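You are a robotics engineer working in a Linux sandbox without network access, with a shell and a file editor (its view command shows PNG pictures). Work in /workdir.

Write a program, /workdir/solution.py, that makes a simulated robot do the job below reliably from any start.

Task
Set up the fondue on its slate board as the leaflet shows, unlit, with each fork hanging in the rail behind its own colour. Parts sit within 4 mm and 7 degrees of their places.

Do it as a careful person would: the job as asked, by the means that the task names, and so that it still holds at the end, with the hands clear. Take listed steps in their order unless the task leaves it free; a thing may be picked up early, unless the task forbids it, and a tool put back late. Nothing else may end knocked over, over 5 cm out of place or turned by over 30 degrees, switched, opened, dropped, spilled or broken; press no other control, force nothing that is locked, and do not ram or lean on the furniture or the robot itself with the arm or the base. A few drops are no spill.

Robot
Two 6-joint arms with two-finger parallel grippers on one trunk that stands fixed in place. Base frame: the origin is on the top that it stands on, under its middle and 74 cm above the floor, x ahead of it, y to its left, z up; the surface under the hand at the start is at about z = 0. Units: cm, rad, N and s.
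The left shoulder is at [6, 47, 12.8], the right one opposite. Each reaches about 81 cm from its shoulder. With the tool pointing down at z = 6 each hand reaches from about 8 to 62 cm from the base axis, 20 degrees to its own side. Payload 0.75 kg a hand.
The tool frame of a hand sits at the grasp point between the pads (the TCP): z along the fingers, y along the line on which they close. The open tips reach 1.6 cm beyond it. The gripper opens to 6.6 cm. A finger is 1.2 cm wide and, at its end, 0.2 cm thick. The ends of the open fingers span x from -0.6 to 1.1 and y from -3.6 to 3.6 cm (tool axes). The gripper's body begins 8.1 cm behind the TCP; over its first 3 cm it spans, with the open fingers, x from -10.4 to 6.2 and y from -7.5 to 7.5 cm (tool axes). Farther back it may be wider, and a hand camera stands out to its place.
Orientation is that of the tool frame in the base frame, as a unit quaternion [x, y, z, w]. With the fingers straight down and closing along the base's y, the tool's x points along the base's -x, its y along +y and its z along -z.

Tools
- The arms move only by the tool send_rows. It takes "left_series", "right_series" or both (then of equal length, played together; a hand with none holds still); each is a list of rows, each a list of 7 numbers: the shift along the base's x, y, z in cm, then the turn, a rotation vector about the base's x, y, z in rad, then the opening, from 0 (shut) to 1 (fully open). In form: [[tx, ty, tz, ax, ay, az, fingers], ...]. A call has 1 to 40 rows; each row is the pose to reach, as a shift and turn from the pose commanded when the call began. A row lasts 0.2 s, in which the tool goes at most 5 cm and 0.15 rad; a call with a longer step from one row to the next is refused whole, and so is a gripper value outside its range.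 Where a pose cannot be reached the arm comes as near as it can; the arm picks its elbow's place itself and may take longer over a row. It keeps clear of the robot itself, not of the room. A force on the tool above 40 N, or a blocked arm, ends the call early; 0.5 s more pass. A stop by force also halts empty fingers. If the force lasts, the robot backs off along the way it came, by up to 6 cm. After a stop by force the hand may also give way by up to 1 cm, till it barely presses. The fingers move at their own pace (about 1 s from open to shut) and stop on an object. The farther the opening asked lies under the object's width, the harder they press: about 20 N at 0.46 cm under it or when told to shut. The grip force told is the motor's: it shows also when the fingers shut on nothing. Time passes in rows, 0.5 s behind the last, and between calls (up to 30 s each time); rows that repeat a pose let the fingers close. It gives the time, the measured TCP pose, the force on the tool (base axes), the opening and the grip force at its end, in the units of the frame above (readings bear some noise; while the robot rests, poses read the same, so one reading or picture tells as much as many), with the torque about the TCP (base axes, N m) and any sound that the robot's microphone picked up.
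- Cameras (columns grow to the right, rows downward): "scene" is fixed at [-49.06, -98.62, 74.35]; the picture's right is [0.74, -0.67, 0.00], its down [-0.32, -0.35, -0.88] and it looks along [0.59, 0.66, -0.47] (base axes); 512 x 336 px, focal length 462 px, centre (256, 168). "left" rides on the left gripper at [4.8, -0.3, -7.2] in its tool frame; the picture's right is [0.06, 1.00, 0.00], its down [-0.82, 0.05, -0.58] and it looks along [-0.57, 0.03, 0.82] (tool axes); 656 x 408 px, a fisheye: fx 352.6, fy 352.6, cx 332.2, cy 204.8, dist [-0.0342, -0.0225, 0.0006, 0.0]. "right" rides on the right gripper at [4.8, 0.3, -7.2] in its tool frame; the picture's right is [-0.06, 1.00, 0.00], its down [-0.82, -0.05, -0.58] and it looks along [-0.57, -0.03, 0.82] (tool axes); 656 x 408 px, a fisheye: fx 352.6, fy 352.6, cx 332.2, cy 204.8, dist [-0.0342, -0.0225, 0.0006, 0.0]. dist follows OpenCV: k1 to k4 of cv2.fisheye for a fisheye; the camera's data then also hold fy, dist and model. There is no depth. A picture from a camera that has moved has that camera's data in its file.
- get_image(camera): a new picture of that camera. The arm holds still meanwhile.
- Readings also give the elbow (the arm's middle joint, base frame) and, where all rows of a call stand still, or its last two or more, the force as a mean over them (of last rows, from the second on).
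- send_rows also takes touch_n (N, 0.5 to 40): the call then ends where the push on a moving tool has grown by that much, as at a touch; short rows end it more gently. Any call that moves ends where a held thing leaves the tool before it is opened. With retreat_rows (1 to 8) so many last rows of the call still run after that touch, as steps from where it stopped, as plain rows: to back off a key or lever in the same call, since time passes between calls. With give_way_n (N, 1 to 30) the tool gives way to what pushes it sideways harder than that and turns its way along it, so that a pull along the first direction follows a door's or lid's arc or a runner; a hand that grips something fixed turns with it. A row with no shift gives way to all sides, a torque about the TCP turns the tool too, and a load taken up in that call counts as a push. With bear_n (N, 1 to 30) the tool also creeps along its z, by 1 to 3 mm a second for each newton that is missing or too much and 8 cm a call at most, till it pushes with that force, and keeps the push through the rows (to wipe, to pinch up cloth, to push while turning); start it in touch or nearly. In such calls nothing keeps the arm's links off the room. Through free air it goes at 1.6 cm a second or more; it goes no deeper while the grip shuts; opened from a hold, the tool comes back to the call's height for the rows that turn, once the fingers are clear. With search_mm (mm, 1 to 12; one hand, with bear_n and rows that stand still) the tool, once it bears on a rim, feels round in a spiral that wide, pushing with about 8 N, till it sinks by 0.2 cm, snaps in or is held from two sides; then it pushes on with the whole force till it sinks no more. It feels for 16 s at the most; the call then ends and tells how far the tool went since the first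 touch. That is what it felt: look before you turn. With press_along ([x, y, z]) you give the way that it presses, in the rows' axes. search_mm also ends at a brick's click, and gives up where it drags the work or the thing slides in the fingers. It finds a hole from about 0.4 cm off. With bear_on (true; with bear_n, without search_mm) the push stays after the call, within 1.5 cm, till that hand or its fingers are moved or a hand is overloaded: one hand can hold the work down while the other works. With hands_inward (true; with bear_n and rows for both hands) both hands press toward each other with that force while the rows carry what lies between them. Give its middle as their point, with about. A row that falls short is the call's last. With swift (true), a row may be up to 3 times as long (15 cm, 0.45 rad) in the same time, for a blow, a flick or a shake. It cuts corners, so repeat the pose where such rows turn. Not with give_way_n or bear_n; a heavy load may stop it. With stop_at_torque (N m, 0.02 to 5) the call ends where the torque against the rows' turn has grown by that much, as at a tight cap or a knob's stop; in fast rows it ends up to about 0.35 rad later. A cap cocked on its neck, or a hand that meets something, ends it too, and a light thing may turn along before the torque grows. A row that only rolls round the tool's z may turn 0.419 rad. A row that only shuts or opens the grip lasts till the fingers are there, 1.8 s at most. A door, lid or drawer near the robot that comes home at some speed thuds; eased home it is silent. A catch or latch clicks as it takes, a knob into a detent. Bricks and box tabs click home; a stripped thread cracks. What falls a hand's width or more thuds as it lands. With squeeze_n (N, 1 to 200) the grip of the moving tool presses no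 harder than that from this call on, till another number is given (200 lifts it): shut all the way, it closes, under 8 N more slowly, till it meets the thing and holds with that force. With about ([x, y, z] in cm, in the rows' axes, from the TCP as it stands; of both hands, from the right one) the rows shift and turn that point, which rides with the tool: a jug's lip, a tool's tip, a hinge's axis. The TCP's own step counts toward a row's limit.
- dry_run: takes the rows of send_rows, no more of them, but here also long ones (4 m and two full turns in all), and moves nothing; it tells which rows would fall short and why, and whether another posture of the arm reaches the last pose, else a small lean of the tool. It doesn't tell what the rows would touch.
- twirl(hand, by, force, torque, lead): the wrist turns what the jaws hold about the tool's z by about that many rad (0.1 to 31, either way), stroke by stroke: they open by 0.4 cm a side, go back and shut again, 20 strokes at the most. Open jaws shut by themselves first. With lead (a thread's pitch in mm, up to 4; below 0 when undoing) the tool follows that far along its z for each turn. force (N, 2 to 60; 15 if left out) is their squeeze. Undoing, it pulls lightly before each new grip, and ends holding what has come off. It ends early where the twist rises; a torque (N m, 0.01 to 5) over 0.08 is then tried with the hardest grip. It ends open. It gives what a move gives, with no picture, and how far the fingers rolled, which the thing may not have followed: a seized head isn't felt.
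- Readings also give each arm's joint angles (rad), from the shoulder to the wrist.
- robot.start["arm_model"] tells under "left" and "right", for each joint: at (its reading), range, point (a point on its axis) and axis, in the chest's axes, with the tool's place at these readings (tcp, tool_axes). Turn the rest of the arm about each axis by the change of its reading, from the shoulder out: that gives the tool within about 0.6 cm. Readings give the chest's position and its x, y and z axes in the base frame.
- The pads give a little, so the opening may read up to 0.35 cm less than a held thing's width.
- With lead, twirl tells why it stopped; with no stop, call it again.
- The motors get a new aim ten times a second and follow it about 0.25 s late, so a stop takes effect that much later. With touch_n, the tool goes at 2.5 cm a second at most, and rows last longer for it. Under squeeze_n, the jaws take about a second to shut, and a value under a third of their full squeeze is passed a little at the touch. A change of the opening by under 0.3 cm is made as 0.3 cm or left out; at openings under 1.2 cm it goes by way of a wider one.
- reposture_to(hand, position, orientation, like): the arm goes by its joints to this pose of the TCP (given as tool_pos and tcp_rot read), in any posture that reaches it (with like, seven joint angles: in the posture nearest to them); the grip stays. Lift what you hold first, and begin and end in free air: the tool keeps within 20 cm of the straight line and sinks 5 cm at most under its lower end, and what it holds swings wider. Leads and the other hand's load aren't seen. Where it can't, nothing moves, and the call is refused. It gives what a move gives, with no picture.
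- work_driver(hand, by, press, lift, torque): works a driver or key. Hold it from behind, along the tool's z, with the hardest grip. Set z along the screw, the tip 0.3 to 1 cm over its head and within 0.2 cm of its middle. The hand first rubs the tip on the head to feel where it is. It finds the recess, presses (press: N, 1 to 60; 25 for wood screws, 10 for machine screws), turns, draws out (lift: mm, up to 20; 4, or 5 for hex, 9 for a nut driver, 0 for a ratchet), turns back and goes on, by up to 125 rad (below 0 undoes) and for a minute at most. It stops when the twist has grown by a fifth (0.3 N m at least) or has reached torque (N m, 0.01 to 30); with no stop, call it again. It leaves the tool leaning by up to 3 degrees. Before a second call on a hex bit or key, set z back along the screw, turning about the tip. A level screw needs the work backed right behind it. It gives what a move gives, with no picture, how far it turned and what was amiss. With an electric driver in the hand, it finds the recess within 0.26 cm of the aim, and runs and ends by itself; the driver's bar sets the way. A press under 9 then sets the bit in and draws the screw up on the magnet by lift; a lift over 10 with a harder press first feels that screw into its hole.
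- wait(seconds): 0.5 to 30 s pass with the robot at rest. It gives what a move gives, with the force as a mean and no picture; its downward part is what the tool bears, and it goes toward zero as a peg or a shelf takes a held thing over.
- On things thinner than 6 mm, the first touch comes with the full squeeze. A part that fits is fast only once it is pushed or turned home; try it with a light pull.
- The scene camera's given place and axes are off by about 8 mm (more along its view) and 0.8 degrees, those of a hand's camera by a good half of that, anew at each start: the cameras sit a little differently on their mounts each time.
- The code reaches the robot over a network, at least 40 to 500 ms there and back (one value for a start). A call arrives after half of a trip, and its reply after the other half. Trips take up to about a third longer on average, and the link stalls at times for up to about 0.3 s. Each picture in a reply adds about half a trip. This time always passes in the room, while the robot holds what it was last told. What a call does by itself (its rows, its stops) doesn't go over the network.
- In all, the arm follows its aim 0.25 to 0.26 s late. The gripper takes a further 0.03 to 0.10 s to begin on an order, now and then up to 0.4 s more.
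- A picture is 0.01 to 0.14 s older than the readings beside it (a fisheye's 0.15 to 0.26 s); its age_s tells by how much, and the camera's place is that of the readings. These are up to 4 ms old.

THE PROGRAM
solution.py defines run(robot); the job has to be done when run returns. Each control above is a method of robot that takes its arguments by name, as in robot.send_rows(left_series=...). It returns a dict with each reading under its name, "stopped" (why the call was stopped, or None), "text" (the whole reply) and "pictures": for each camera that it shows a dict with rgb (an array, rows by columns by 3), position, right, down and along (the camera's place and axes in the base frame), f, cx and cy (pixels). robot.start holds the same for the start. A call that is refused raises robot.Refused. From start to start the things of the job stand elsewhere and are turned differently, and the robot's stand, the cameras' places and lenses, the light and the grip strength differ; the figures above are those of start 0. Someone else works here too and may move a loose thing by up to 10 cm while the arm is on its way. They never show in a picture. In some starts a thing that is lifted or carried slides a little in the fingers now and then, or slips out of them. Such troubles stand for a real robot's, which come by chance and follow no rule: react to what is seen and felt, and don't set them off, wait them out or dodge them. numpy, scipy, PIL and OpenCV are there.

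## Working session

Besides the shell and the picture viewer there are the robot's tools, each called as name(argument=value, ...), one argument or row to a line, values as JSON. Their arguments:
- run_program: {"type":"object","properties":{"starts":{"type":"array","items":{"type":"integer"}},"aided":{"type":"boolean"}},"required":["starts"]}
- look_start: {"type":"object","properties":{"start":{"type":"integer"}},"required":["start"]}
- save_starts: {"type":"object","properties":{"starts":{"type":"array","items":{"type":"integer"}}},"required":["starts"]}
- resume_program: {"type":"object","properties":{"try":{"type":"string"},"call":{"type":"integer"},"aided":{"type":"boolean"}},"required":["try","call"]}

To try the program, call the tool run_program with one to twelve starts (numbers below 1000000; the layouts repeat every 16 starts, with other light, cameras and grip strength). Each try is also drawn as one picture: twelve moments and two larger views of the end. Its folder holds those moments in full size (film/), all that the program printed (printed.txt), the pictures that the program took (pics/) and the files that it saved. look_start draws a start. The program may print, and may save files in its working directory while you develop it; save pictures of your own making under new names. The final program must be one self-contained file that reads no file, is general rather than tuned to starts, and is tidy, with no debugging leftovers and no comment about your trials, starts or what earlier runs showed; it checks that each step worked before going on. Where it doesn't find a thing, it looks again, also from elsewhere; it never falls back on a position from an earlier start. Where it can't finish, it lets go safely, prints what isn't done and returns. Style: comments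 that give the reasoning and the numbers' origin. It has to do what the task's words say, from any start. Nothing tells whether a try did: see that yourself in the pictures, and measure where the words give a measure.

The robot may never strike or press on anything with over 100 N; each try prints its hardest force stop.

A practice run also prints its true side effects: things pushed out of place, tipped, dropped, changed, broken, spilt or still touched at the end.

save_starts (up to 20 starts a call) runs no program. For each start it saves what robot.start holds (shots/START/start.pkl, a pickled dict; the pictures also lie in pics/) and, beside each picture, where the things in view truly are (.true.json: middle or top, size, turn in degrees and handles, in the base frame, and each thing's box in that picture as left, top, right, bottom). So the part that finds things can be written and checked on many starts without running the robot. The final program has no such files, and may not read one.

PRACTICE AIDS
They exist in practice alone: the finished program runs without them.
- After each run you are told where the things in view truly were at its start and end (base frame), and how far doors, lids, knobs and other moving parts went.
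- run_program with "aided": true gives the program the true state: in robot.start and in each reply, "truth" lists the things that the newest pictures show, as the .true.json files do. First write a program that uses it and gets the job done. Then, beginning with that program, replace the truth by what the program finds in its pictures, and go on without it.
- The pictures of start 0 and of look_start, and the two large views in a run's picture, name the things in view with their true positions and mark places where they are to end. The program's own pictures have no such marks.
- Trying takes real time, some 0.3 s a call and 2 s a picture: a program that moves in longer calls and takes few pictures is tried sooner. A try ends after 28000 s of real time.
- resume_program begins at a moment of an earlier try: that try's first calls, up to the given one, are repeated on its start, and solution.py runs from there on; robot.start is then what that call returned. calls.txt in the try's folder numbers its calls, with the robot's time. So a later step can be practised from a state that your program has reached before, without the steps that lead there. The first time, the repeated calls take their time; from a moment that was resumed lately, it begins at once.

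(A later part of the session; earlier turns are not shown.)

View /workdir/tmp/a.png

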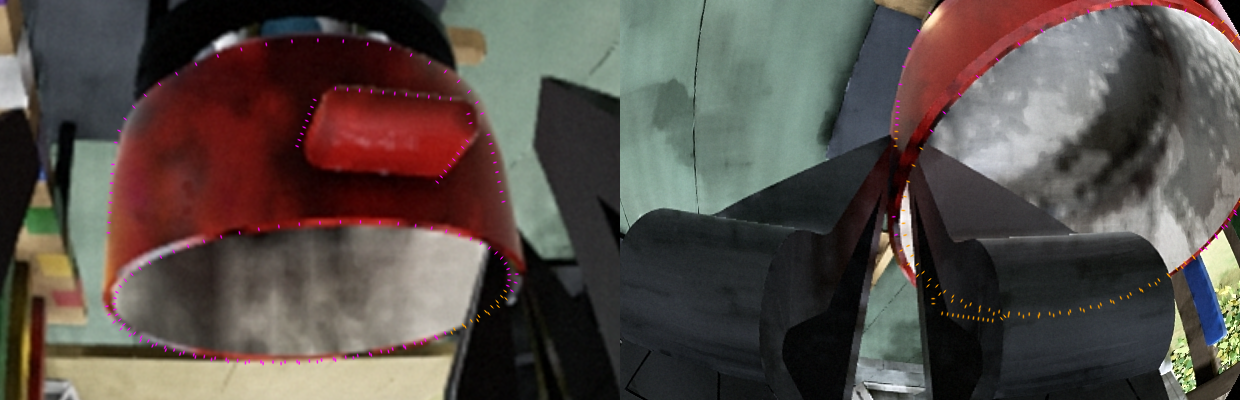

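```bash
cd /workdir && wc -l src/*.py dev/*.py && cat src/10*.py src/20*.py
```

```text
   226 src/10_geometry.py
   241 src/20_vision.py
   165 src/30_shapes.py
   178 src/35_things.py
   196 src/40_arm.py
   125 src/50_bench.py
   114 src/60_calibration.py
   185 src/65_eyes.py
    91 src/70_planning.py
   104 src/75_hands.py
    44 src/80_job.py
    21 dev/ba.py
    23 dev/ba2.py
    31 dev/base0.py
    25 dev/cam.py
    28 dev/collect.py
    10 dev/ed.py
    23 dev/fing.py
    37 dev/fing2.py
   110 dev/fit.py
    15 dev/fits.py
    13 dev/fr.py
    10 dev/fr2.py
    13 dev/fr3.py
    58 dev/harness.py
    18 dev/hooks.py
    14 dev/jt.py
    21 dev/kf.py
    32 dev/kf2.py
    57 dev/kin.py
    53 dev/load.py
    11 dev/low.py
    15 dev/mont.py
    10 dev/plot.py
    13 dev/pnp.py
    20 dev/resume.py
    13 dev/t_find.py
    23 dev/t_fr.py
    13 dev/t_look.py
    32 dev/t_plan.py
    15 dev/t_spot.py
    15 dev/t_y.py
    19 dev/x_micro.py
     2 dev/x_work.py
  2482 total
"""Set up the fondue on its slate board, in the order that the leaflet shows.

The leaflet's steps: the six forks into the rail, the burner holder into the ring, the fuel tin
into the holder, the flame regulator onto the tin (handle to the front), the stand into the three
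sockets, the pot onto the stand (lugs along the rail), the splash guard onto the pot.

The seats leave about 1 mm of play, while the arms' readings are off by degrees. So the program
first calibrates both arms on the board, then finds every part by fitting its outline to pictures,
measures it once more in the hand, and steers it home in small steps against the joints' friction.

Units are cm and rad. A pose is a 4 x 4 matrix. "World" is the base frame with the table at z = 0.
"""
import collections
import copy
import itertools

import cv2
import numpy as np
from scipy.optimize import least_squares
from scipy.spatial.transform import Rotation

PI = np.pi
UP = np.array([0.0, 0.0, 1.0])


class Trouble(Exception):
    """A step did not work; the caller looks again and tries anew."""


# ---------------------------------------------------------------------------------------------
# Poses
# ---------------------------------------------------------------------------------------------

def unit(v):
    v = np.asarray(v, float)
    return v / (np.linalg.norm(v, axis=-1, keepdims=True) + 1e-12)


def dot(a, b):
    return np.einsum("...i,...i", a, b)


def wrap(angle, period=2 * PI):
    return (angle + period / 2) % period - period / 2


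def shift(x=0.0, y=0.0, z=0.0):
    """A pure translation; arrays give a stack of poses."""
    pose = np.zeros(np.broadcast(x, y, z).shape + (4, 4)) + np.eye(4)
    pose[..., 0, 3], pose[..., 1, 3], pose[..., 2, 3] = x, y, z
    return pose


def turn(axis, angle):
    """A turn about the axis "x", "y" or "z"; an array of angles gives a stack of poses."""
    i, j = {"x": (1, 2), "y": (2, 0), "z": (0, 1)}[axis]
    pose = np.zeros(np.shape(angle) + (4, 4)) + np.eye(4)
    pose[..., i, i] = pose[..., j, j] = np.cos(angle)
    pose[..., j, i] = np.sin(angle)
    pose[..., i, j] = -np.sin(angle)
    return pose


def to_pose(step):
    """The pose of a rotation vector and a shift (six numbers, or a stack of them)."""
    step = np.array(step, float)
    pose = shift(step[..., 3], step[..., 4], step[..., 5])
    pose[..., :3, :3] = Rotation.from_rotvec(step[..., :3]).as_matrix()
    return pose


def to_step(pose):
    return np.concatenate([Rotation.from_matrix(pose[..., :3, :3]).as_rotvec(), pose[..., :3, 3]], -1)


def inv(pose):
    return np.linalg.inv(pose)


def apply(pose, points):
    """Points (n x 3) carried by a pose, or by each of a stack of poses."""
    return np.asarray(points, float) @ np.swapaxes(pose[..., :3, :3], -1, -2) + pose[..., None, :3, 3]


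def point(pose, p):
    return pose[..., :3, :3] @ np.asarray(p, float) + pose[..., :3, 3]


def heading(pose):
    return np.arctan2(pose[..., 1, 0], pose[..., 0, 0])


def lean(pose):
    return np.arccos(np.clip(pose[..., 2, 2], -1, 1))


def upright(pose):
    return shift(*pose[:3, 3]) @ turn("z", heading(pose))


def swivelled(pose, angle):
    """A pose turned about the vertical through its origin."""
    return shift(*pose[:3, 3]) @ turn("z", angle) @ shift(*-pose[:3, 3]) @ pose


def grid(*axes):
    return np.stack(np.meshgrid(*axes, indexing="ij"), -1).reshape(-1, len(axes))


def span(half, step):
    """Evenly spaced values from -half to half that include 0."""
    n = int(half / step + 0.5)
    return np.arange(-n, n + 1) * step


def aimed(azimuth, tilt):
    """A tool that points down, leaning by tilt toward azimuth; it closes across that direction
    and has its camera on the rear (lower) side."""
    return turn("z", azimuth) @ turn("y", PI - np.asarray(tilt))


# ---------------------------------------------------------------------------------------------
# Kinematics. The lengths are those between the joint axes of robot.start["arm_model"].
# ---------------------------------------------------------------------------------------------

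UPPER_ARM, FOREARM, HAND = 30.585, 30.0, 19.97
ELBOW_CRANK = 0.196  # the elbow sits this far ahead of the shoulder's reading

# The model's ranges less a reserve for fine corrections. The elbow is also kept 0.25 rad from
# straight and the wrist 0.2 rad, where small steps of the tool would ask for large ones of a joint.
JOINT_LOW = np.array([-2.9, -1.7, ELBOW_CRANK + 0.25, -2.9, 0.2, -2.9])
JOINT_HIGH = np.array([2.9, 1.16, 3.0, 2.9, 2.1, 2.9])


class Chain:
    """One arm's joints. The left arm mirrors the right in the sense of its three rolling joints."""

    def __init__(self, shoulder, sense, zero):
        self.shoulder, self.sense, self.zero = shoulder, sense, zero

    def frames(self, q):
        """Poses at the elbow, the wrist and the TCP, for one set of readings or a stack."""
        q = np.moveaxis(q + self.zero, -1, 0)
        elbow = (shift(*self.shoulder) @ turn("z", self.sense * q[0]) @ turn("y", q[1] + ELBOW_CRANK)
                 @ shift(z=UPPER_ARM))
        wrist = elbow @ turn("y", q[2] - ELBOW_CRANK) @ shift(z=FOREARM)
        tool = (wrist @ turn("z", self.sense * q[3]) @ turn("y", q[4]) @ turn("z", self.sense * q[5])
                @ shift(z=HAND))
        return elbow, wrist, tool

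    def tool(self, q):
        return self.frames(q)[2]

    def joints(self, pose):
        """The readings that give a pose, elbow up; out of reach the elbow comes out straight."""
        x, y, z = np.moveaxis(point(pose, (0, 0, -HAND)) - self.shoulder, -1, 0)
        pan = np.arctan2(y, x)
        cos = np.clip((x * x + y * y + z * z - UPPER_ARM ** 2 - FOREARM ** 2) / (2 * UPPER_ARM * FOREARM), -1, 1)
        bend = np.arccos(cos)
        lift = np.arctan2(np.hypot(x, y), z) - np.arctan2(FOREARM * np.sin(bend), UPPER_ARM + FOREARM * cos)
        m = turn("y", -lift - bend) @ turn("z", -pan) @ pose
        q = [self.sense * pan, lift - ELBOW_CRANK, bend + ELBOW_CRANK,
             self.sense * np.arctan2(m[..., 1, 2], m[..., 0, 2]), lean(m),
             self.sense * np.arctan2(m[..., 2, 1], -m[..., 2, 0])]
        return np.stack(q, -1) - self.zero


def joint_room(q):
    """How far the tightest joint is from its limit; below 0 the posture is out of bounds."""
    return np.minimum(q - JOINT_LOW, JOINT_HIGH - q).min(-1)


def effort(a, b):
    """About how far the hand moves between two postures: each joint's turn times its usual lever."""
    return np.linalg.norm((a - b) * (50, 50, 40, 20, 20, 12), axis=-1)


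# ---------------------------------------------------------------------------------------------
# Solids, for keeping clear. Moving things are sets of balls: rows of x, y, z, radius.
# ---------------------------------------------------------------------------------------------

class Solid:
    """A box between two corners, or (with inner and outer radius) a tube about the z axis."""

    def __init__(self, low, high, radii=None, pose=np.eye(4)):
        self.low, self.high, self.radii, self.pose = np.array(low, float), np.array(high, float), radii, pose

    def at(self, pose):
        return Solid(self.low, self.high, self.radii, pose @ self.pose)

    def distance(self, points):
        p = (points - self.pose[:3, 3]) @ self.pose[:3, :3]
        out = np.maximum(self.low - p, p - self.high)
        if self.radii:
            r = np.hypot(p[..., 0], p[..., 1])
            out = np.stack([np.maximum(self.radii[0] - r, r - self.radii[1]), out[..., 2]], -1)
        return np.linalg.norm(np.maximum(out, 0), axis=-1) + np.minimum(out.max(-1), 0)


def tube(outer, bottom, top, inner=-99.0, x=0.0, y=0.0):
    return Solid((0, 0, bottom), (0, 0, top), (inner, outer), shift(x, y))


def carry(pose, balls):
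    centres = apply(pose, balls[:, :3])
    return np.concatenate([centres, np.broadcast_to(balls[:, 3:], centres.shape[:-1] + (1,))], -1)


def ring_of_balls(radius, z, size, count=12):
    a = np.arange(count) * 2 * PI / count
    return np.c_[radius * np.cos(a), radius * np.sin(a), np.full(count, z), np.full(count, size)]


def gap(balls, solids):
    """The least distance between a set of balls (or each set of a stack) and the solids."""
    least = np.full(balls.shape[:-2], 99.0)
    for solid in solids:
        least = np.minimum(least, (solid.distance(balls[..., :3]) - balls[..., 3]).min(-1))
    return least


def gap_between(balls, others):
    apart = np.linalg.norm(balls[..., :, None, :3] - others[..., None, :, :3], axis=-1)
    return (apart - balls[..., :, None, 3] - others[..., None, :, 3]).min((-1, -2))


# ---------------------------------------------------------------------------------------------
# Pictures, and fitting outlines to them
#
# An outline is an array with one row per sample: its place (3), its direction (3), the contrast
# expected across it (3) and a weight. Seen from the eye, the thing lies to the left of the
# direction. A contrast is a difference of log colours, inside less outside, so exposure and
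# colour cast drop out; all zeros stand for "any edge", as on steel, which mirrors the room.
# ---------------------------------------------------------------------------------------------

BLACK_LEVEL = 12.0  # added before taking logs, so that grain in the dark does not count as edges
LENS_RIM = 350      # px from the centre; beyond it the fisheye's corners are black
WORK_AREA = ((-4, 82), (-72, 72))  # x and y of the table as far as the arms reach
CELL = 0.25                        # of the pictures that are laid flat on it


class View:
    """A hand camera's picture, with the pose that it was taken from."""

    def __init__(self, picture, arm):
        self.rgb, self.fields = picture["rgb"].astype(np.float32), {}
        self.focal = np.array([picture["f"], picture["fy"]])
        self.centre = np.array([picture["cx"], picture["cy"]])
        self.dist = picture["dist"]
        self.arm, self.q, self.opening = arm, arm.q, arm.opening
        self.other_arm = np.vstack([arm.other.balls(arm.other.q, loaded=False), arm.other.upper_balls(arm.other.q)])
        self.place(arm.camera(self.q))

    def place(self, pose):
        """Set the camera's pose, and note for each pixel how far it sees before a hand is in the way."""
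        self.pose, self.eye = pose, pose[:3, 3]
        self.free = np.zeros(self.rgb.shape[:2], np.float32)
        cv2.circle(self.free, tuple(int(c) for c in self.centre), LENS_RIM, 999.0, -1)
        balls = carry(inv(pose), self.other_arm)
        ranges = np.linalg.norm(balls[:, :3], axis=1)
        for i in np.argsort(-ranges):
            if balls[i, 2] > 0:
                u, v = self.lens(balls[i, :3])
                cv2.circle(self.free, (int(u), int(v)), int(self.focal[0] * balls[i, 3] / ranges[i]), ranges[i], -1)
        for side in (1, -1):
            corners = apply(inv(self.arm.mount), (FINGER_HULL + (0, self.opening / 2, 0)) * (1, side, 1))
            between = np.linspace(corners[:, None], corners[None], 5).reshape(-1, 3)
            hull = cv2.convexHull(self.lens(between).astype(np.int32))
            cv2.fillPoly(self.free, [hull], 0.0)
            cv2.polylines(self.free, [hull], True, 0.0, 9)

    def of_tool(self, rgb):
        """The same camera in the tool's frame, with its own fingers in sight."""
        view = copy.copy(self)
        view.rgb, view.fields = rgb, {}
        view.place(self.arm.mount)
        view.free[:] = 999.0
        return view

    def bulge(self, angle):
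        a = angle * angle
        return 1 + a * (self.dist[0] + a * (self.dist[1] + a * (self.dist[2] + a * self.dist[3])))

    def lens(self, p):
        """Pixels of points in the camera's frame (OpenCV's fisheye model)."""
        r = np.hypot(p[..., 0], p[..., 1]) + 1e-12
        angle = np.minimum(np.arctan2(r, p[..., 2]), 1.5)
        return self.centre + self.focal * p[..., :2] * (angle * self.bulge(angle) / r)[..., None]

    def pixels(self, points):
        return self.lens((points - self.eye) @ self.pose[:3, :3])

    def sees(self, points, pixels=None, border=3):
        pixels = self.pixels(points) if pixels is None else pixels
        limit = np.array(self.free.shape[::-1]) - 1 - border
        u, v = np.moveaxis(np.clip(pixels, 0, limit).astype(int), -1, 0)
        inside = ((pixels > border) & (pixels < limit)).all(-1)
        return inside & (self.free[v, u] > np.linalg.norm(points - self.eye, axis=-1))

    def colours(self, points):
        """Log colours at a two-dimensional array of points, and which of them are in sight."""
        pixels = self.pixels(points).astype(np.float32)
        rgb = cv2.remap(self.rgb, pixels[..., 0], pixels[..., 1], cv2.INTER_LINEAR, borderMode=cv2.BORDER_REPLICATE)
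        return np.log(rgb + BLACK_LEVEL), self.sees(points, pixels)

    def slopes(self, blur):
        if blur not in self.fields:
            self.fields[blur] = slopes(np.log(self.rgb + BLACK_LEVEL), blur)
        return self.fields[blur]

    def trace(self, outline, pose):
        """An outline's pixels, outward normals and visibility, at a pose or a stack of poses."""
        points = apply(pose, outline[:, :3])
        pixels = self.pixels(points)
        along = unit(self.pixels(apply(pose, outline[:, :3] + 0.01 * outline[:, 3:6])) - pixels)
        return pixels, along[..., ::-1] * (-1, 1), self.sees(points, pixels)

    def edges_near(self, pixels, normals, contrast, reach):
        """The four best edges along each normal: their offsets (px) and strengths (0 to 1)."""
        steps = span(reach + 2, 0.5)
        profile = 0
        for aside in (-0.8, 0.0, 0.8):
            at = pixels[:, None] + normals[:, None] * steps[:, None] + aside * normals[:, None, ::-1] * (1, -1)
            at = at.astype(np.float32)
            profile = profile + cv2.remap(self.rgb, at[..., 0], at[..., 1], cv2.INTER_LINEAR,
                                          borderMode=cv2.BORDER_REPLICATE) / 3
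        profile = cv2.GaussianBlur(profile, (5, 1), 0.9)
        # Dividing by the local level works like a log, but does not pull the edge to its dark side.
        drop = (profile[:, :-4] - profile[:, 4:]) / (cv2.blur(profile, (21, 1))[:, 2:-2] + BLACK_LEVEL)
        reply = edge_reply(drop, contrast[:, None])
        a, b, c = reply[:, :-2], reply[:, 1:-1], reply[:, 2:]
        peaks = np.where((b > a) & (b >= c), b, 0)
        offsets = steps[3:-3] + 0.5 * np.clip((a - c) / (2 * (a - 2 * b + c) - 1e-9), -0.5, 0.5)
        best = np.argsort(-peaks, 1)[:, :4]
        peaks = np.take_along_axis(peaks, best, 1)
        return np.take_along_axis(offsets, best, 1), peaks ** 2 / (peaks ** 2 + 1)


def edge_reply(drop, contrast):
    """How well a drop of log colour matches the expected contrast; 1 is a faint but sure edge."""
    size = np.linalg.norm(contrast, axis=-1).astype(drop.dtype)
    tint_only = (size > 0) & (abs(contrast.sum(-1)) < 1e-6)  # then brightness, which the background sets, counts little
    drop = drop - (tint_only * dot(drop, np.full(3, 0.28, drop.dtype)))[..., None]
    whole = np.sqrt(dot(drop, drop)) + 1e-6
    matching = np.maximum(dot(drop, unit(contrast).astype(drop.dtype)), 0) ** 2 / whole
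    return np.where(size > 0, matching / np.clip(0.3 * size, 0.05, 0.35), whole / 0.25)


def slopes(log_colours, blur):
    """Both gradients of a picture, scaled so that a sharp step gives its own height."""
    soft = cv2.GaussianBlur(log_colours, (0, 0), blur)
    return np.stack([cv2.Sobel(soft, -1, 1, 0), cv2.Sobel(soft, -1, 0, 1)], -2) * np.float32(2.5 * blur / 8)


def scores(shape, poses, views, blur=2.0):
    """How well the outline lies on the pictures' edges (0 to 1), for each of a stack of poses.
    The poses must be so much alike that the same edges face the eye."""
    score = np.zeros(len(poses))
    for view in views:
        outline = shape(point(inv(poses[len(poses) // 2]), view.eye))
        outline = outline[::1 + len(outline) // 130]
        field = view.slopes(blur)
        for i in range(0, len(poses), 1000):
            pixels, normals, seen = view.trace(outline, poses[i:i + 1000])
            u, v = np.moveaxis((pixels * seen[..., None] + 0.5).astype(int), -1, 0)
            reply = edge_reply(-(field[v, u] * normals[..., None]).sum(-2), outline[:, 6:9])
            score[i:i + 1000] += np.where(seen, np.tanh(reply / 2), 0.25) @ outline[:, 9] / (outline[:, 9].sum() + 1)
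    return score / len(views)


def best_of(shape, poses, views, blur=2.0):
    return poses[np.argmax(scores(shape, poses, views, blur))]


def flat_slopes(views, level):
    """The pictures laid flat at one height and blended, as gradients over the work area.
    Near and steep views count most; edges at other heights do not line up, and fade."""
    xs, ys = (np.arange(*limits, CELL) for limits in WORK_AREA)
    field, total = np.zeros((len(xs), len(ys), 2, 3), np.float32), np.zeros((len(xs), len(ys)), np.float32)
    for view in views:
        height = view.eye[2] - level
        rows, columns = (np.flatnonzero(abs(axis - c) < 1.6 * height) for axis, c in zip((xs, ys), view.eye))
        if min(len(rows), len(columns)) > 8:
            points = grid(xs[rows], ys[columns], [level]).reshape(len(rows), len(columns), 3)
            colours, seen = view.colours(points)
            weight = cv2.erode(seen.astype(np.uint8), np.ones((5, 5))) * (30 * height / ((points - view.eye) ** 2).sum(-1)) ** 3
            field[np.ix_(rows, columns)] += slopes(colours, 1.0) * weight[..., None, None]
            total[np.ix_(rows, columns)] += weight
    window = np.ix_(total.any(1), total.any(0))
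    return xs[total.any(1)], ys[total.any(0)], (field / (total + 1e-12)[..., None, None])[window], total[window] > 0


def spot(shape, lying, level, headings, flat, count=3):
    """Likely poses of a shape anywhere on the table, given how it lies (its pose at the origin).
    Its edges at that level are slid over the flat picture in every heading."""
    xs, ys, field, seen = flat
    if not seen.any():
        return []
    outline = shape(point(inv(lying), (0.01, 0.01, 500)))
    places, along = apply(lying, outline[:, :3]), outline[:, 3:6] @ lying[:3, :3].T
    chosen = np.flatnonzero((abs(places[:, 2] - level) < 0.65) & (abs(along[:, 2]) < 0.5) & outline[:, 6:9].any(1))
    chosen = chosen[::1 + len(chosen) // 80]
    pad, replies = int(np.hypot(*places[chosen, :2].T).max() / CELL) + 2, {}
    energy = (field ** 2).sum((-1, -2)) + np.float32(1e-6)
    best, best_heading = np.zeros(seen.shape, np.float32), np.zeros(seen.shape)
    for angle in headings:
        total = np.zeros_like(best)
        for i, (u, v, _) in zip(chosen, np.rint(apply(turn("z", angle), places[chosen]) / CELL).astype(int) + pad):
            way = int(np.rint((angle + np.arctan2(along[i, 1], along[i, 0])) * 8 / PI)) % 16 * PI / 8
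            key = (way, *outline[i, 6:9])
            if key not in replies:
                drop = field[..., 0, :] * np.float32(np.cos(way)) - field[..., 1, :] * np.float32(np.sin(way))
                reply = np.tanh(edge_reply(drop, outline[i, 6:9]) / 2) * dot(drop, drop) / energy  # if it runs this way
                replies[key] = np.pad(np.where(seen, reply, 0.1).astype(np.float32), pad)
            total += replies[key][u:u + len(xs), v:v + len(ys)]
        best_heading[total > best] = angle
        best = np.maximum(best, total)
    peaks = np.argwhere((best == cv2.dilate(best, np.ones((13, 13)))) & (best > 0.15 * len(chosen)))
    peaks = sorted(map(tuple, peaks), key=lambda p: -best[p])[:count]
    return [shift(xs[i], ys[j]) @ turn("z", best_heading[i, j]) @ lying for i, j in peaks]


class Fit:
    """Fits a shape's pose to pictures, starting from a guess.

    The doubt gives the guess's standard deviations: three turns and three shifts, in the world's
    or the given axes. Every sample weighs the edges near it by their distance, ever more strictly, so
    hidden stretches and stray edges drop out. Results: pose, count (samples in sight), match
    (the share of them that lie on an edge) and information (inverse covariance from the pictures).
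    """

    STAGES = ((8, 4.0, 2.0), (5, 2.0, 1.0), (3, 1.0, 0.7))  # reach, first and last tolerance (px)

    def __init__(self, shape, guess, views, doubt, start=None, axes=np.eye(4), stages=STAGES):
        self.pose = guess if start is None else start
        self.count, self.match, self.information = 0, 0.0, np.zeros((6, 6))
        scaled = np.kron(np.eye(2), axes[:3, :3].T @ guess[:3, :3]) / np.array(doubt)[:, None]
        prior = scaled.T @ scaled
        for reach, first, last in stages:
            rows = [r for r in (self.measure(shape, view, reach) for view in views) if r]
            if not rows:
                self.count, self.match = 0, 0.0
                return
            slope, offsets, strength, weight = (np.concatenate(column) for column in zip(*rows))
            so_far, step = to_step(inv(guess) @ self.pose), np.zeros(6)
            for tolerance in np.geomspace(first, last, 8):
                share = strength * np.exp(-0.5 * ((offsets - (slope @ step)[:, None]) / tolerance) ** 2)
                share /= share.sum(1, keepdims=True) + 0.15
                # Neighbouring samples err alike, so about four of them count as one.
                trust = weight / (4 * tolerance ** 2)
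                self.information = (slope.T * share.sum(1) * trust) @ slope
                step = np.linalg.solve(self.information + prior,
                                       slope.T @ ((share * offsets).sum(1) * trust) - prior @ so_far)
            self.pose = self.pose @ to_pose(step)
            self.count, self.match = len(share), np.average(share.sum(1) > 0.4, weights=weight)

    def measure(self, shape, view, reach):
        outline = shape(point(inv(self.pose), view.eye))
        pixels, normals, seen = view.trace(outline, self.pose)
        if seen.sum() < 4:
            return None
        outline, pixels, normals = outline[seen], pixels[seen], normals[seen]
        nudged = view.pixels(apply(self.pose @ to_pose(np.eye(6) * 1e-5), outline[:, :3]))
        slope = ((nudged - pixels) * normals).sum(-1).T / 1e-5
        return (slope, *view.edges_near(pixels, normals, outline[:, 6:9], reach), outline[:, 9])
```

```bash
cd /workdir && cat src/30*.py src/35*.py
```

```text
# ---------------------------------------------------------------------------------------------
# The shapes. Sizes and colours are measured from calibrated close-up pictures of the set.
# A shape is a function that gives the outline seen from an eye (a point in the thing's frame).
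# ---------------------------------------------------------------------------------------------

PAINT = {name: np.log(np.array(rgb) + BLACK_LEVEL) for name, rgb in dict(
    table=(112, 134, 124), slate=(72, 78, 98), black=(12, 13, 17), wood=(215, 185, 140),
    steel=(175, 178, 185), gel=(135, 210, 255), red=(205, 60, 65), yellow=(230, 205, 70),
    green=(65, 160, 85), blue=(55, 105, 210), white=(235, 238, 245), purple=(140, 70, 200)).items()}
ANY = np.zeros(3)
DARK = -np.ones(3)


def against(inside, outside):
    return PAINT[inside] - PAINT[outside]


def tint(log_colour):
    return log_colour - log_colour.mean(-1, keepdims=True)


def line(a, b, count, contrast, weight=1.0):
    a, b = np.array(a, float), np.array(b, float)
    places = a + (b - a) * (np.arange(count)[:, None] + 0.5) / count
    return np.hstack([places, np.tile([*unit(b - a), *contrast, weight], (count, 1))])


def arc(radius, z, count, contrast, x=0.0, y=0.0, start=0.0, end=2 * PI, weight=1.0):
    a = start + (end - start) * (np.arange(count) + 0.5) / count
    rows = np.tile([x, y, z, 0.0, 0.0, 0.0, *contrast, weight], (count, 1))
    rows[:, [0, 1, 3, 4]] += np.stack([radius * np.cos(a), radius * np.sin(a), -np.sin(a), np.cos(a)], 1)
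    return rows


def grazing(eye, radius, x=0.0, y=0.0):
    """The two bearings at which sight lines graze an upright cylinder."""
    toward = np.arctan2(eye[1] - y, eye[0] - x)
    half = np.arccos(min(radius / (np.hypot(eye[0] - x, eye[1] - y) + 1e-9), 1.0))
    return toward - half, toward + half


def drum_ends(eye, radius, bottom, top, count, contrast, x=0.0, y=0.0):
    """An upright cylinder's near foot and far top."""
    a, b = grazing(eye, radius, x, y)
    near = int(round(count * (b - a) / (2 * PI)))
    return np.vstack([arc(radius, bottom, near, contrast, x, y, a, b),
                      arc(radius, top, count - near, contrast, x, y, b, a + 2 * PI)])


def drum_sides(eye, radius, bottom, top, count, contrast, x=0.0, y=0.0):
    a, b = grazing(eye, radius, x, y)
    left, right = ((x + radius * np.cos(c), y + radius * np.sin(c)) for c in (a, b))
    return np.vstack([line((*right, bottom), (*right, top), count, contrast, b - a > 1),
                      line((*left, top), (*left, bottom), count, contrast, b - a > 1)])


def crossing(outline, eye, z, x=0.0, y=0.0):
    """How far from (x, y) each sample's sight line passes through the height z."""
    p = outline[:, :3]
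    p = p + (eye - p) * ((z - p[:, 2]) / (eye[2] - p[:, 2] + 1e-9))[:, None]
    return np.hypot(p[:, 0] - x, p[:, 1] - y)


def bore(eye, radius, bottom, top, count, contrast, x=0.0, y=0.0):
    """The edge of what shows through a round opening."""
    upper, lower = (arc(radius, z, count, contrast, x, y) for z in (top, bottom))
    return np.vstack([upper[crossing(upper, eye, bottom, x, y) < radius],
                      lower[crossing(lower, eye, top, x, y) < radius]])


def block(eye, low, high, contrast, spacing=0.35, rounding=0.1, weight=1.0):
    """A box's silhouette: the edges between a face that shows and one that does not."""
    middle, half = np.add(low, high) / 2, np.subtract(high, low) / 2 - rounding
    pieces = [np.zeros((0, 10))]
    faces = [(normal, (eye - middle) @ normal > abs(half @ normal)) for normal in np.vstack([np.eye(3), -np.eye(3)])]
    for (front, shows), (side, side_shows) in itertools.product(faces, faces):
        if shows and not side_shows and front @ side == 0:
            along, centre = np.cross(front, side), middle + (front + side) * half
            centre = centre + rounding * unit(np.cross(along, eye - centre))
            count = max(2, int(2 * abs(half @ along) / spacing))
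            pieces.append(line(centre - along * half, centre + along * half, count, contrast, weight))
    return np.vstack(pieces)


def behind_box(outline, eye, low, high):
    p = outline[:, :3]
    a, b = ((np.array(corner) - p) / (eye - p + 1e-9) for corner in (low, high))
    return np.maximum(np.minimum(a, b).max(1), 0) < np.minimum(np.maximum(a, b).min(1), 1)


def join(pieces):
    outline = np.vstack(pieces)
    return outline[outline[:, 9] > 0]


# One finger, in the tool's frame, with y counted from its gripping face.
FINGER_EDGE = np.array([(-1.13, 0.21, -2.03), (-0.14, 0.0, 1.56), (0.92, -0.02, 1.5), (1.53, 1.28, -1.47)])
FINGER_HULL = np.array([(0.92, 0, 1.5), (-0.14, 0, 1.56), (-2.1, 0.4, -5.5), (-2.2, 0.5, -8), (2.8, 1.3, -5),
                        (2.9, 1, -7), (2.3, 4.2, -4.7), (2.3, 4.2, -8), (-2, 4, -8)])


def fingers_shape(opening):
    pieces = []
    for side in (1, -1):
        corners = ((FINGER_EDGE + (0, opening / 2, 0)) * (1, side, 1))[::-side]
        pieces += [line(a, b, n, DARK) for a, b, n in zip(corners, corners[1:], (14, 6, 14))]
    return lambda eye: join(pieces)


# The board's frame: its middle on the table, x along the rail, y toward the rail.
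SLATE_TOP = 1.4
BURNER_Y = -2.2
RAIL_FRONT, RAIL_BACK, RAIL_END, RAIL_UNDERSIDE, RAIL_TOP = 6.28, 9.73, 13.85, 11.37, 12.6
HOLE_Y = 8.4
COLOURS = ("red", "yellow", "green", "blue", "white", "purple")  # the rail's marks along x
HOLE_X = dict(zip(COLOURS, np.arange(-10.0, 11.0, 4.0)))
LEGS = [(5.2 * np.cos(a), 5.2 * np.sin(a)) for a in np.radians([90, 210, 330])]  # and their sockets


def board_shape(eye):
    pieces = []
    corners = np.array([(-14.5, -10), (14.5, -10), (14.5, 10), (-14.5, 10)])
    for a, b in zip(corners, np.roll(corners, -1, 0)):
        out = unit((b - a)[::-1] * (1, -1))
        facing = (eye[:2] - a) @ out
        if facing < 0:  # the far edges are rounded off by 0.6 mm
            pieces.append(line((*a - 0.06 * out, SLATE_TOP), (*b - 0.06 * out, SLATE_TOP), 24, against("slate", "table")))
        elif facing > 0.25 * eye[2]:
            pieces.append(line((*a, SLATE_TOP), (*b, SLATE_TOP), 24, 0.5 * against("slate", "black")))
    iron = against("black", "slate")
    pieces += [drum_ends(eye, 3.42, SLATE_TOP, 1.87, 32, iron, y=BURNER_Y),
               bore(eye, 2.99, SLATE_TOP, 1.87, 32, -iron, y=BURNER_Y)]
    pieces += [drum_ends(eye, 0.82, SLATE_TOP, 2.49, 12, iron, x, y + BURNER_Y) for x, y in LEGS]
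    pieces += [drum_sides(eye, 0.44, 2.0, 11.0, 10, iron, x, 8.0) for x in (-12.8, 12.8)]
    below = join(pieces)
    return join([below[~behind_box(below, eye, (-14.2, 6.0, 11.2), (14.2, 10.0, 12.8))], rail_shape(eye)])


def rail_shape(eye):
    front, back, end, top = RAIL_FRONT, RAIL_BACK, RAIL_END, RAIL_TOP
    toward = unit(eye - (0, front, top))
    from_above, from_front = toward[2] > 0.15, toward[1] < -0.2
    wood = against("wood", "table")
    pieces = [line((end, back, top), (-end, back, top), 24, wood, from_above and eye[1] < back),
              line((end, front, top), (end, back, top), 4, wood, from_above and eye[0] < end),
              line((-end, back, top), (-end, front, top), 4, wood, from_above and eye[0] > -end)]
    for colour, x in HOLE_X.items():
        mark, a, b, rear = against(colour, "wood"), x + 1.09, x - 1.09, front + 1.215
        pieces += [arc(0.39, top, 8, against("black", "wood"), x, HOLE_Y, weight=from_above),
                   line((a, front, top), (a, rear, top), 3, mark, from_above),
                   line((a, rear, top), (b, rear, top), 4, mark, from_above),
                   line((b, rear, top), (b, front, top), 3, mark, from_above),
                   line((a, front, RAIL_UNDERSIDE), (a, front, top), 2, mark, from_front),
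                   line((b, front, top), (b, front, RAIL_UNDERSIDE), 2, mark, from_front)]
    z = RAIL_UNDERSIDE if eye[1] < front else top
    pieces += [line((x - 0.8, front, z), (x + 0.8, front, z), 3, (0.5, 0.1, -0.25)) for x in span(12, 4)]
    return join(pieces)


BOARD_SOLIDS = [Solid((-14.5, -10, 0), (14.5, 10, SLATE_TOP)),
                Solid((-RAIL_END, RAIL_FRONT, RAIL_UNDERSIDE), (RAIL_END, RAIL_BACK, RAIL_TOP)),
                tube(0.45, 0, 12, x=-12.8, y=8.0), tube(0.45, 0, 12, x=12.8, y=8.0),
                *(tube(0.8, 0, 2.5, x=x, y=y + BURNER_Y) for x, y in LEGS)]


# The parts. A part's frame has its origin in the middle of its foot, and z up its axis.

def holder_shape(eye):
    """A steel cup. From afar its thin rim blurs, and only its grey on the table's green tells it."""
    rim = ANY if eye[2] < 100 else tint(against("steel", "table"))
    return join([arc(2.95, 2.19, 64, rim), arc(2.66, 2.07, 48, ANY), drum_sides(eye, 2.95, 0.3, 2.0, 5, ANY)])


def tin_shape(eye):
    blue = 0.6 * tint(PAINT["blue"])
    return join([arc(2.21, 3.2, 64, against("gel", "blue")), drum_ends(eye, 2.56, 0.1, 3.15, 40, blue),
                 drum_sides(eye, 2.58, 0.3, 3.0, 8, blue)])


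def regulator_shape(eye):
    """A cap with a flame hole and twelve air holes; its handle points along x."""
    vents = [arc(0.18, 1.25, 4, DARK, 2.1 * np.cos(a), 2.1 * np.sin(a), weight=0.5) for a in np.arange(12) * PI / 6]
    return join([arc(2.95, 1.25, 48, ANY, start=0.2, end=2 * PI - 0.2), arc(1.22, 1.24, 28, DARK), *vents,
                 line((3.1, -0.42, 1.25), (4.9, -0.42, 1.25), 4, ANY), line((4.9, 0.42, 1.25), (3.1, 0.42, 1.25), 4, ANY),
                 block(eye, (5.05, -0.62, 0.6), (8.25, 0.62, 1.7), tint(against("wood", "table")), 0.25, 0.2)])


def stand_shape(eye):
    legs = join([drum_sides(eye, 0.4, 0.3, 6.0, 14, DARK, x, y) for x, y in LEGS]
                + [arc(0.35, 0.05, 3, DARK, x, y, *grazing(eye, 0.4, x, y)) for x, y in LEGS])
    lower, upper = crossing(legs, eye, 6.25), crossing(legs, eye, 7.0)
    hidden = (np.maximum(lower, upper) > 4.1) & (np.minimum(lower, upper) < 6.0)
    return join([drum_ends(eye, 5.89, 6.25, 7.0, 72, DARK), bore(eye, 4.2, 6.25, 6.9, 56, -DARK), legs[~hidden]])


def pot_shape(eye):
    """Red outside and pale inside; its lugs point along x."""
    red = 0.6 * tint(PAINT["red"])
    lugs = join([block(eye, (a, -1.72, 5.2), (b, 1.72, 6.2), red, 0.25, 0.25) for a, b in ((5.9, 8.8), (-8.8, -5.9))])
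    lugs = lugs[(abs(lugs[:, 0]) > 6.5) & (crossing(lugs, eye, 7.1) > 6.4)]
    return join([arc(6.09, 7.08, 80, against("white", "red")), drum_ends(eye, 6.32, 1.75, 7.08, 56, red),
                 drum_sides(eye, 6.35, 2.2, 5.0, 8, red), lugs])


def guard_shape(eye):
    """A flat ring with a collar standing on its inner edge."""
    rim = arc(6.6, 1.0, 80, ANY)
    return join([rim[crossing(rim, eye, 2.2) > 4.0], arc(3.56, 2.2, 56, DARK)])


FORK_TIP, HANDLE_END = -9.9, 7.0  # a fork's origin is its handle's foot; its two tines spread along x


def fork_shape(colour):
    paint = (0.6, 0.7, 1.0) if colour == "white" else 0.5 * tint(PAINT[colour])

    def shape(eye):
        across = unit(np.cross(UP, eye))
        tines = 0.06 * across + (0.26 * np.sign(across[0]), 0, 0)
        return join([block(eye, (-0.6, -0.6, 0), (0.6, 0.6, HANDLE_END), paint, 0.25),
                     drum_sides(eye, 0.37, -0.95, -0.3, 2, ANY), drum_sides(eye, 0.15, -7.2, -1.7, 14, ANY),
                     line(tines - 9.7 * UP, tines - 8.0 * UP, 6, ANY), line(-tines - 8.0 * UP, -tines - 9.7 * UP, 6, ANY)])
    return shape


def rest_shape(eye):
    return block(eye, (-12.2, -6.2, 0), (12.2, 6.2, 0.6), tint(against("wood", "table")), 0.7)


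LEAFLET_FACE = shift(z=0.5) @ turn("x", PI / 3)  # from the middle of its lower edge, leaning back along y


def leaflet_shape(eye):
    """The sheet's edges, and those of the dark plan view that is printed on it."""
    pieces = []
    for corners, counts, contrast in (([(-21, 25), (-21, 0), (21, 0), (21, 25)], (16, 48, 16), (0.6, 0.45, 0.55)),
                                      ([(5.2, 7), (5.2, 1.4), (15, 1.4), (15, 7)], (8, 10, 8), DARK)):
        corners = apply(LEAFLET_FACE, np.c_[corners, np.zeros(4)])
        pieces += [line(a, b, n, contrast) for a, b, n in zip(corners, corners[1:], counts)]
    return join(pieces)


# ---------------------------------------------------------------------------------------------
# The things: how each is known, how it is gripped, and where it belongs
# ---------------------------------------------------------------------------------------------

PINCH = np.array([0.39, 0.0, 1.0])  # in the tool's frame: the middle of the fingertips' last square centimetre
TIP_HALF = 0.53                     # from there to the tips' end and sides
BEARINGS = np.arange(24) * PI / 12  # from which a hand may come at a part


class Thing:
    """Level is the height of its top edges, period the turn after which it looks the same (0 if
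    it is round), and patches are a paint's name with points on its top that show this paint."""

    def __init__(self, name, shape, solids, level=0.0, period=2 * PI, patches=None, least_credit=0.5):
        self.name, self.shape, self.solids = name, shape, solids
        self.level, self.period, self.patches, self.least_credit = level, period, patches, least_credit
        self.headings = np.arange(0, period, 0.08) if period else [0.0]
        self.lyings, self.niches = [np.eye(4)], []  # how it may lie anywhere, and its special places on the board
        self.pose, self.lost = None, True


class Part(Thing):
    """A thing to be put on the board. Its seat is its pose there, and depth how far it sinks into
    that seat. Grips are tool poses in its frame, each with a cost; width is what they close on."""

    keep_level = True
    nose = np.eye(4)  # the end that enters the seat first
    grip_step = 1     # the grips may be turned to every so many of the BEARINGS

    def __init__(self, name, shape, solids, balls, seat, depth, grips, width, opening, **looks):
        super().__init__(name, shape, solids, **looks)
        self.balls, self.seat, self.depth = np.vstack(balls), seat, depth
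        (self.grips, self.grip_costs), self.width, self.opening = grips, width, opening
        self.lyings, self.niches = [np.eye(4), shift(z=SLATE_TOP)], [seat]
        self.heading_doubt = 0.08 if self.period else 1e-4


def round_grips(radius, lowest):
    """Grips that close along a radius, on a wall or (radius 0) on the whole part, with the tips
    reaching down to a given height. The hand leans only as far as it must to reach."""
    side, tilt = grid(np.unique([-radius, radius]), np.radians(np.arange(0, 55, 6))).T
    height = lowest + TIP_HALF * (np.cos(tilt) + np.sin(tilt))
    return shift(0, side, height) @ aimed(0.0, tilt) @ shift(*-PINCH), 2 * tilt ** 2


def fork_grips():
    """Grips on two faces of the square handle: best at right angles to it and low, near the fork's middle."""
    height, tilt = grid((2.6, 4.0, 5.6), np.radians(np.arange(0, 105, 10))).T
    return shift(z=height) @ aimed(0.0, tilt) @ shift(*-PINCH + 0.3 * UP), 0.7 * abs(tilt - PI / 2) + 0.15 * height


HANGING = {colour: shift(x, HOLE_Y, RAIL_TOP + 0.2) for colour, x in HOLE_X.items()}  # the ferrule stands 2 mm proud


class Fork(Part):
    keep_level = False
    nose = shift(z=FORK_TIP)
    grip_step = len(BEARINGS) // 4

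    def __init__(self, colour):
        super().__init__(colour + " fork", fork_shape(colour),
                         [Solid((-0.6, -0.6, 0), (0.6, 0.6, HANDLE_END)), tube(0.3, FORK_TIP, 0)],
                         [(0, 0, z, 0.7 if z > 0 else 0.4) for z in np.linspace(FORK_TIP + 0.4, HANDLE_END - 0.5, 12)],
                         HANGING[colour], -FORK_TIP - 0.2, fork_grips(), 1.2, 3.0,
                         period=PI, patches=(colour, [(0, 0, z) for z in (1, 2, 3, 4, 5, 6)]), least_credit=0.62)
        self.heading_doubt = 0.01  # the pads square the handle better than pictures can tell
        self.headings, self.niches = np.arange(0, 2 * PI, 0.08), list(HANGING.values())
        self.lyings = [shift(z=z) @ turn("x", PI / 2) for z in (1.8, 0.6)]  # on the rest or the slate, or on the table


def the_parts():
    """The parts in the leaflet's order."""
    def burner(z, angle=0.0):
        return shift(0, BURNER_Y, z) @ turn("z", angle)

    def spots(paint, radius, z):
        return paint, ring_of_balls(radius, z, 0)[:, :3]

    return [
        *map(Fork, COLOURS),
        Part("burner holder", holder_shape, [tube(2.95, 0, 2.2, 2.65)], [ring_of_balls(1.9, 1.1, 1.2, 8)],
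             burner(SLATE_TOP), 0.5, round_grips(0, 0.7), 5.9, 6.6, level=2.15, period=0, patches=spots("steel", 1.8, 2.2), least_credit=0.72),
        Part("fuel tin", tin_shape, [tube(2.6, 0, 3.2)], [ring_of_balls(1.2, 1.6, 1.7, 6)],
             burner(1.8), 1.8, round_grips(0, 2.1), 5.1, 6.6, level=3.2, period=0, patches=spots("gel", 1.2, 3.2)),
        Part("flame regulator", regulator_shape, [tube(2.95, 0, 1.25), Solid((2.9, -0.62, 0.6), (8.25, 0.62, 1.7))],
             [ring_of_balls(2.3, 0.6, 0.75), [(x, 0, 1.1, 0.75) for x in (4, 5.8, 7.6)]],
             burner(4.1, -PI / 2), 0.9, round_grips(0, 0.25), 5.9, 6.6, level=1.25, patches=spots("steel", 1.6, 1.25)),
        Part("pot stand", stand_shape, [tube(5.9, 6.25, 7.0, 4.2), *(tube(0.4, 0, 6.3, x=x, y=y) for x, y in LEGS)],
             [ring_of_balls(5.05, 6.6, 0.9, 16), [(x, y, z, 0.5) for x, y in LEGS for z in (0.5, 2.5, 4.5)]],
             burner(SLATE_TOP), 1.1, round_grips(5.05, 5.6), 1.7, 3.8, level=6.8, period=2 * PI / 3),
        Part("fondue pot", pot_shape, [tube(6.35, 1.5, 7.1, 6.08), tube(6.2, 1.3, 2), Solid((6.2, -1.72, 5.2), (8.8, 1.72, 6.2)),
                                       Solid((-8.8, -1.72, 5.2), (-6.2, 1.72, 6.2))],
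             [ring_of_balls(5.2, 6.0, 1.3, 14), ring_of_balls(5.2, 2.8, 1.3, 14), ring_of_balls(3.2, 1.0, 1.0, 8),
              [(x, y, 5.7, 1.0) for x in (-8, 8) for y in (-1, 1)]],
             burner(7.7), 0.7, round_grips(6.22, 4.7), 0.27, 3.0, level=7.1, period=PI),
        Part("splash guard", guard_shape, [tube(6.6, 0.6, 1.0, 3.56), tube(3.9, 0.7, 2.2, 3.56)],
             [ring_of_balls(5.9, 0.7, 0.75, 20)],
             burner(14.1), 0.7, round_grips(3.73, 1.2), 0.33, 2.8, level=1.6, period=0, patches=spots("steel", 5.4, 1.0), least_credit=0.65),
    ]
```

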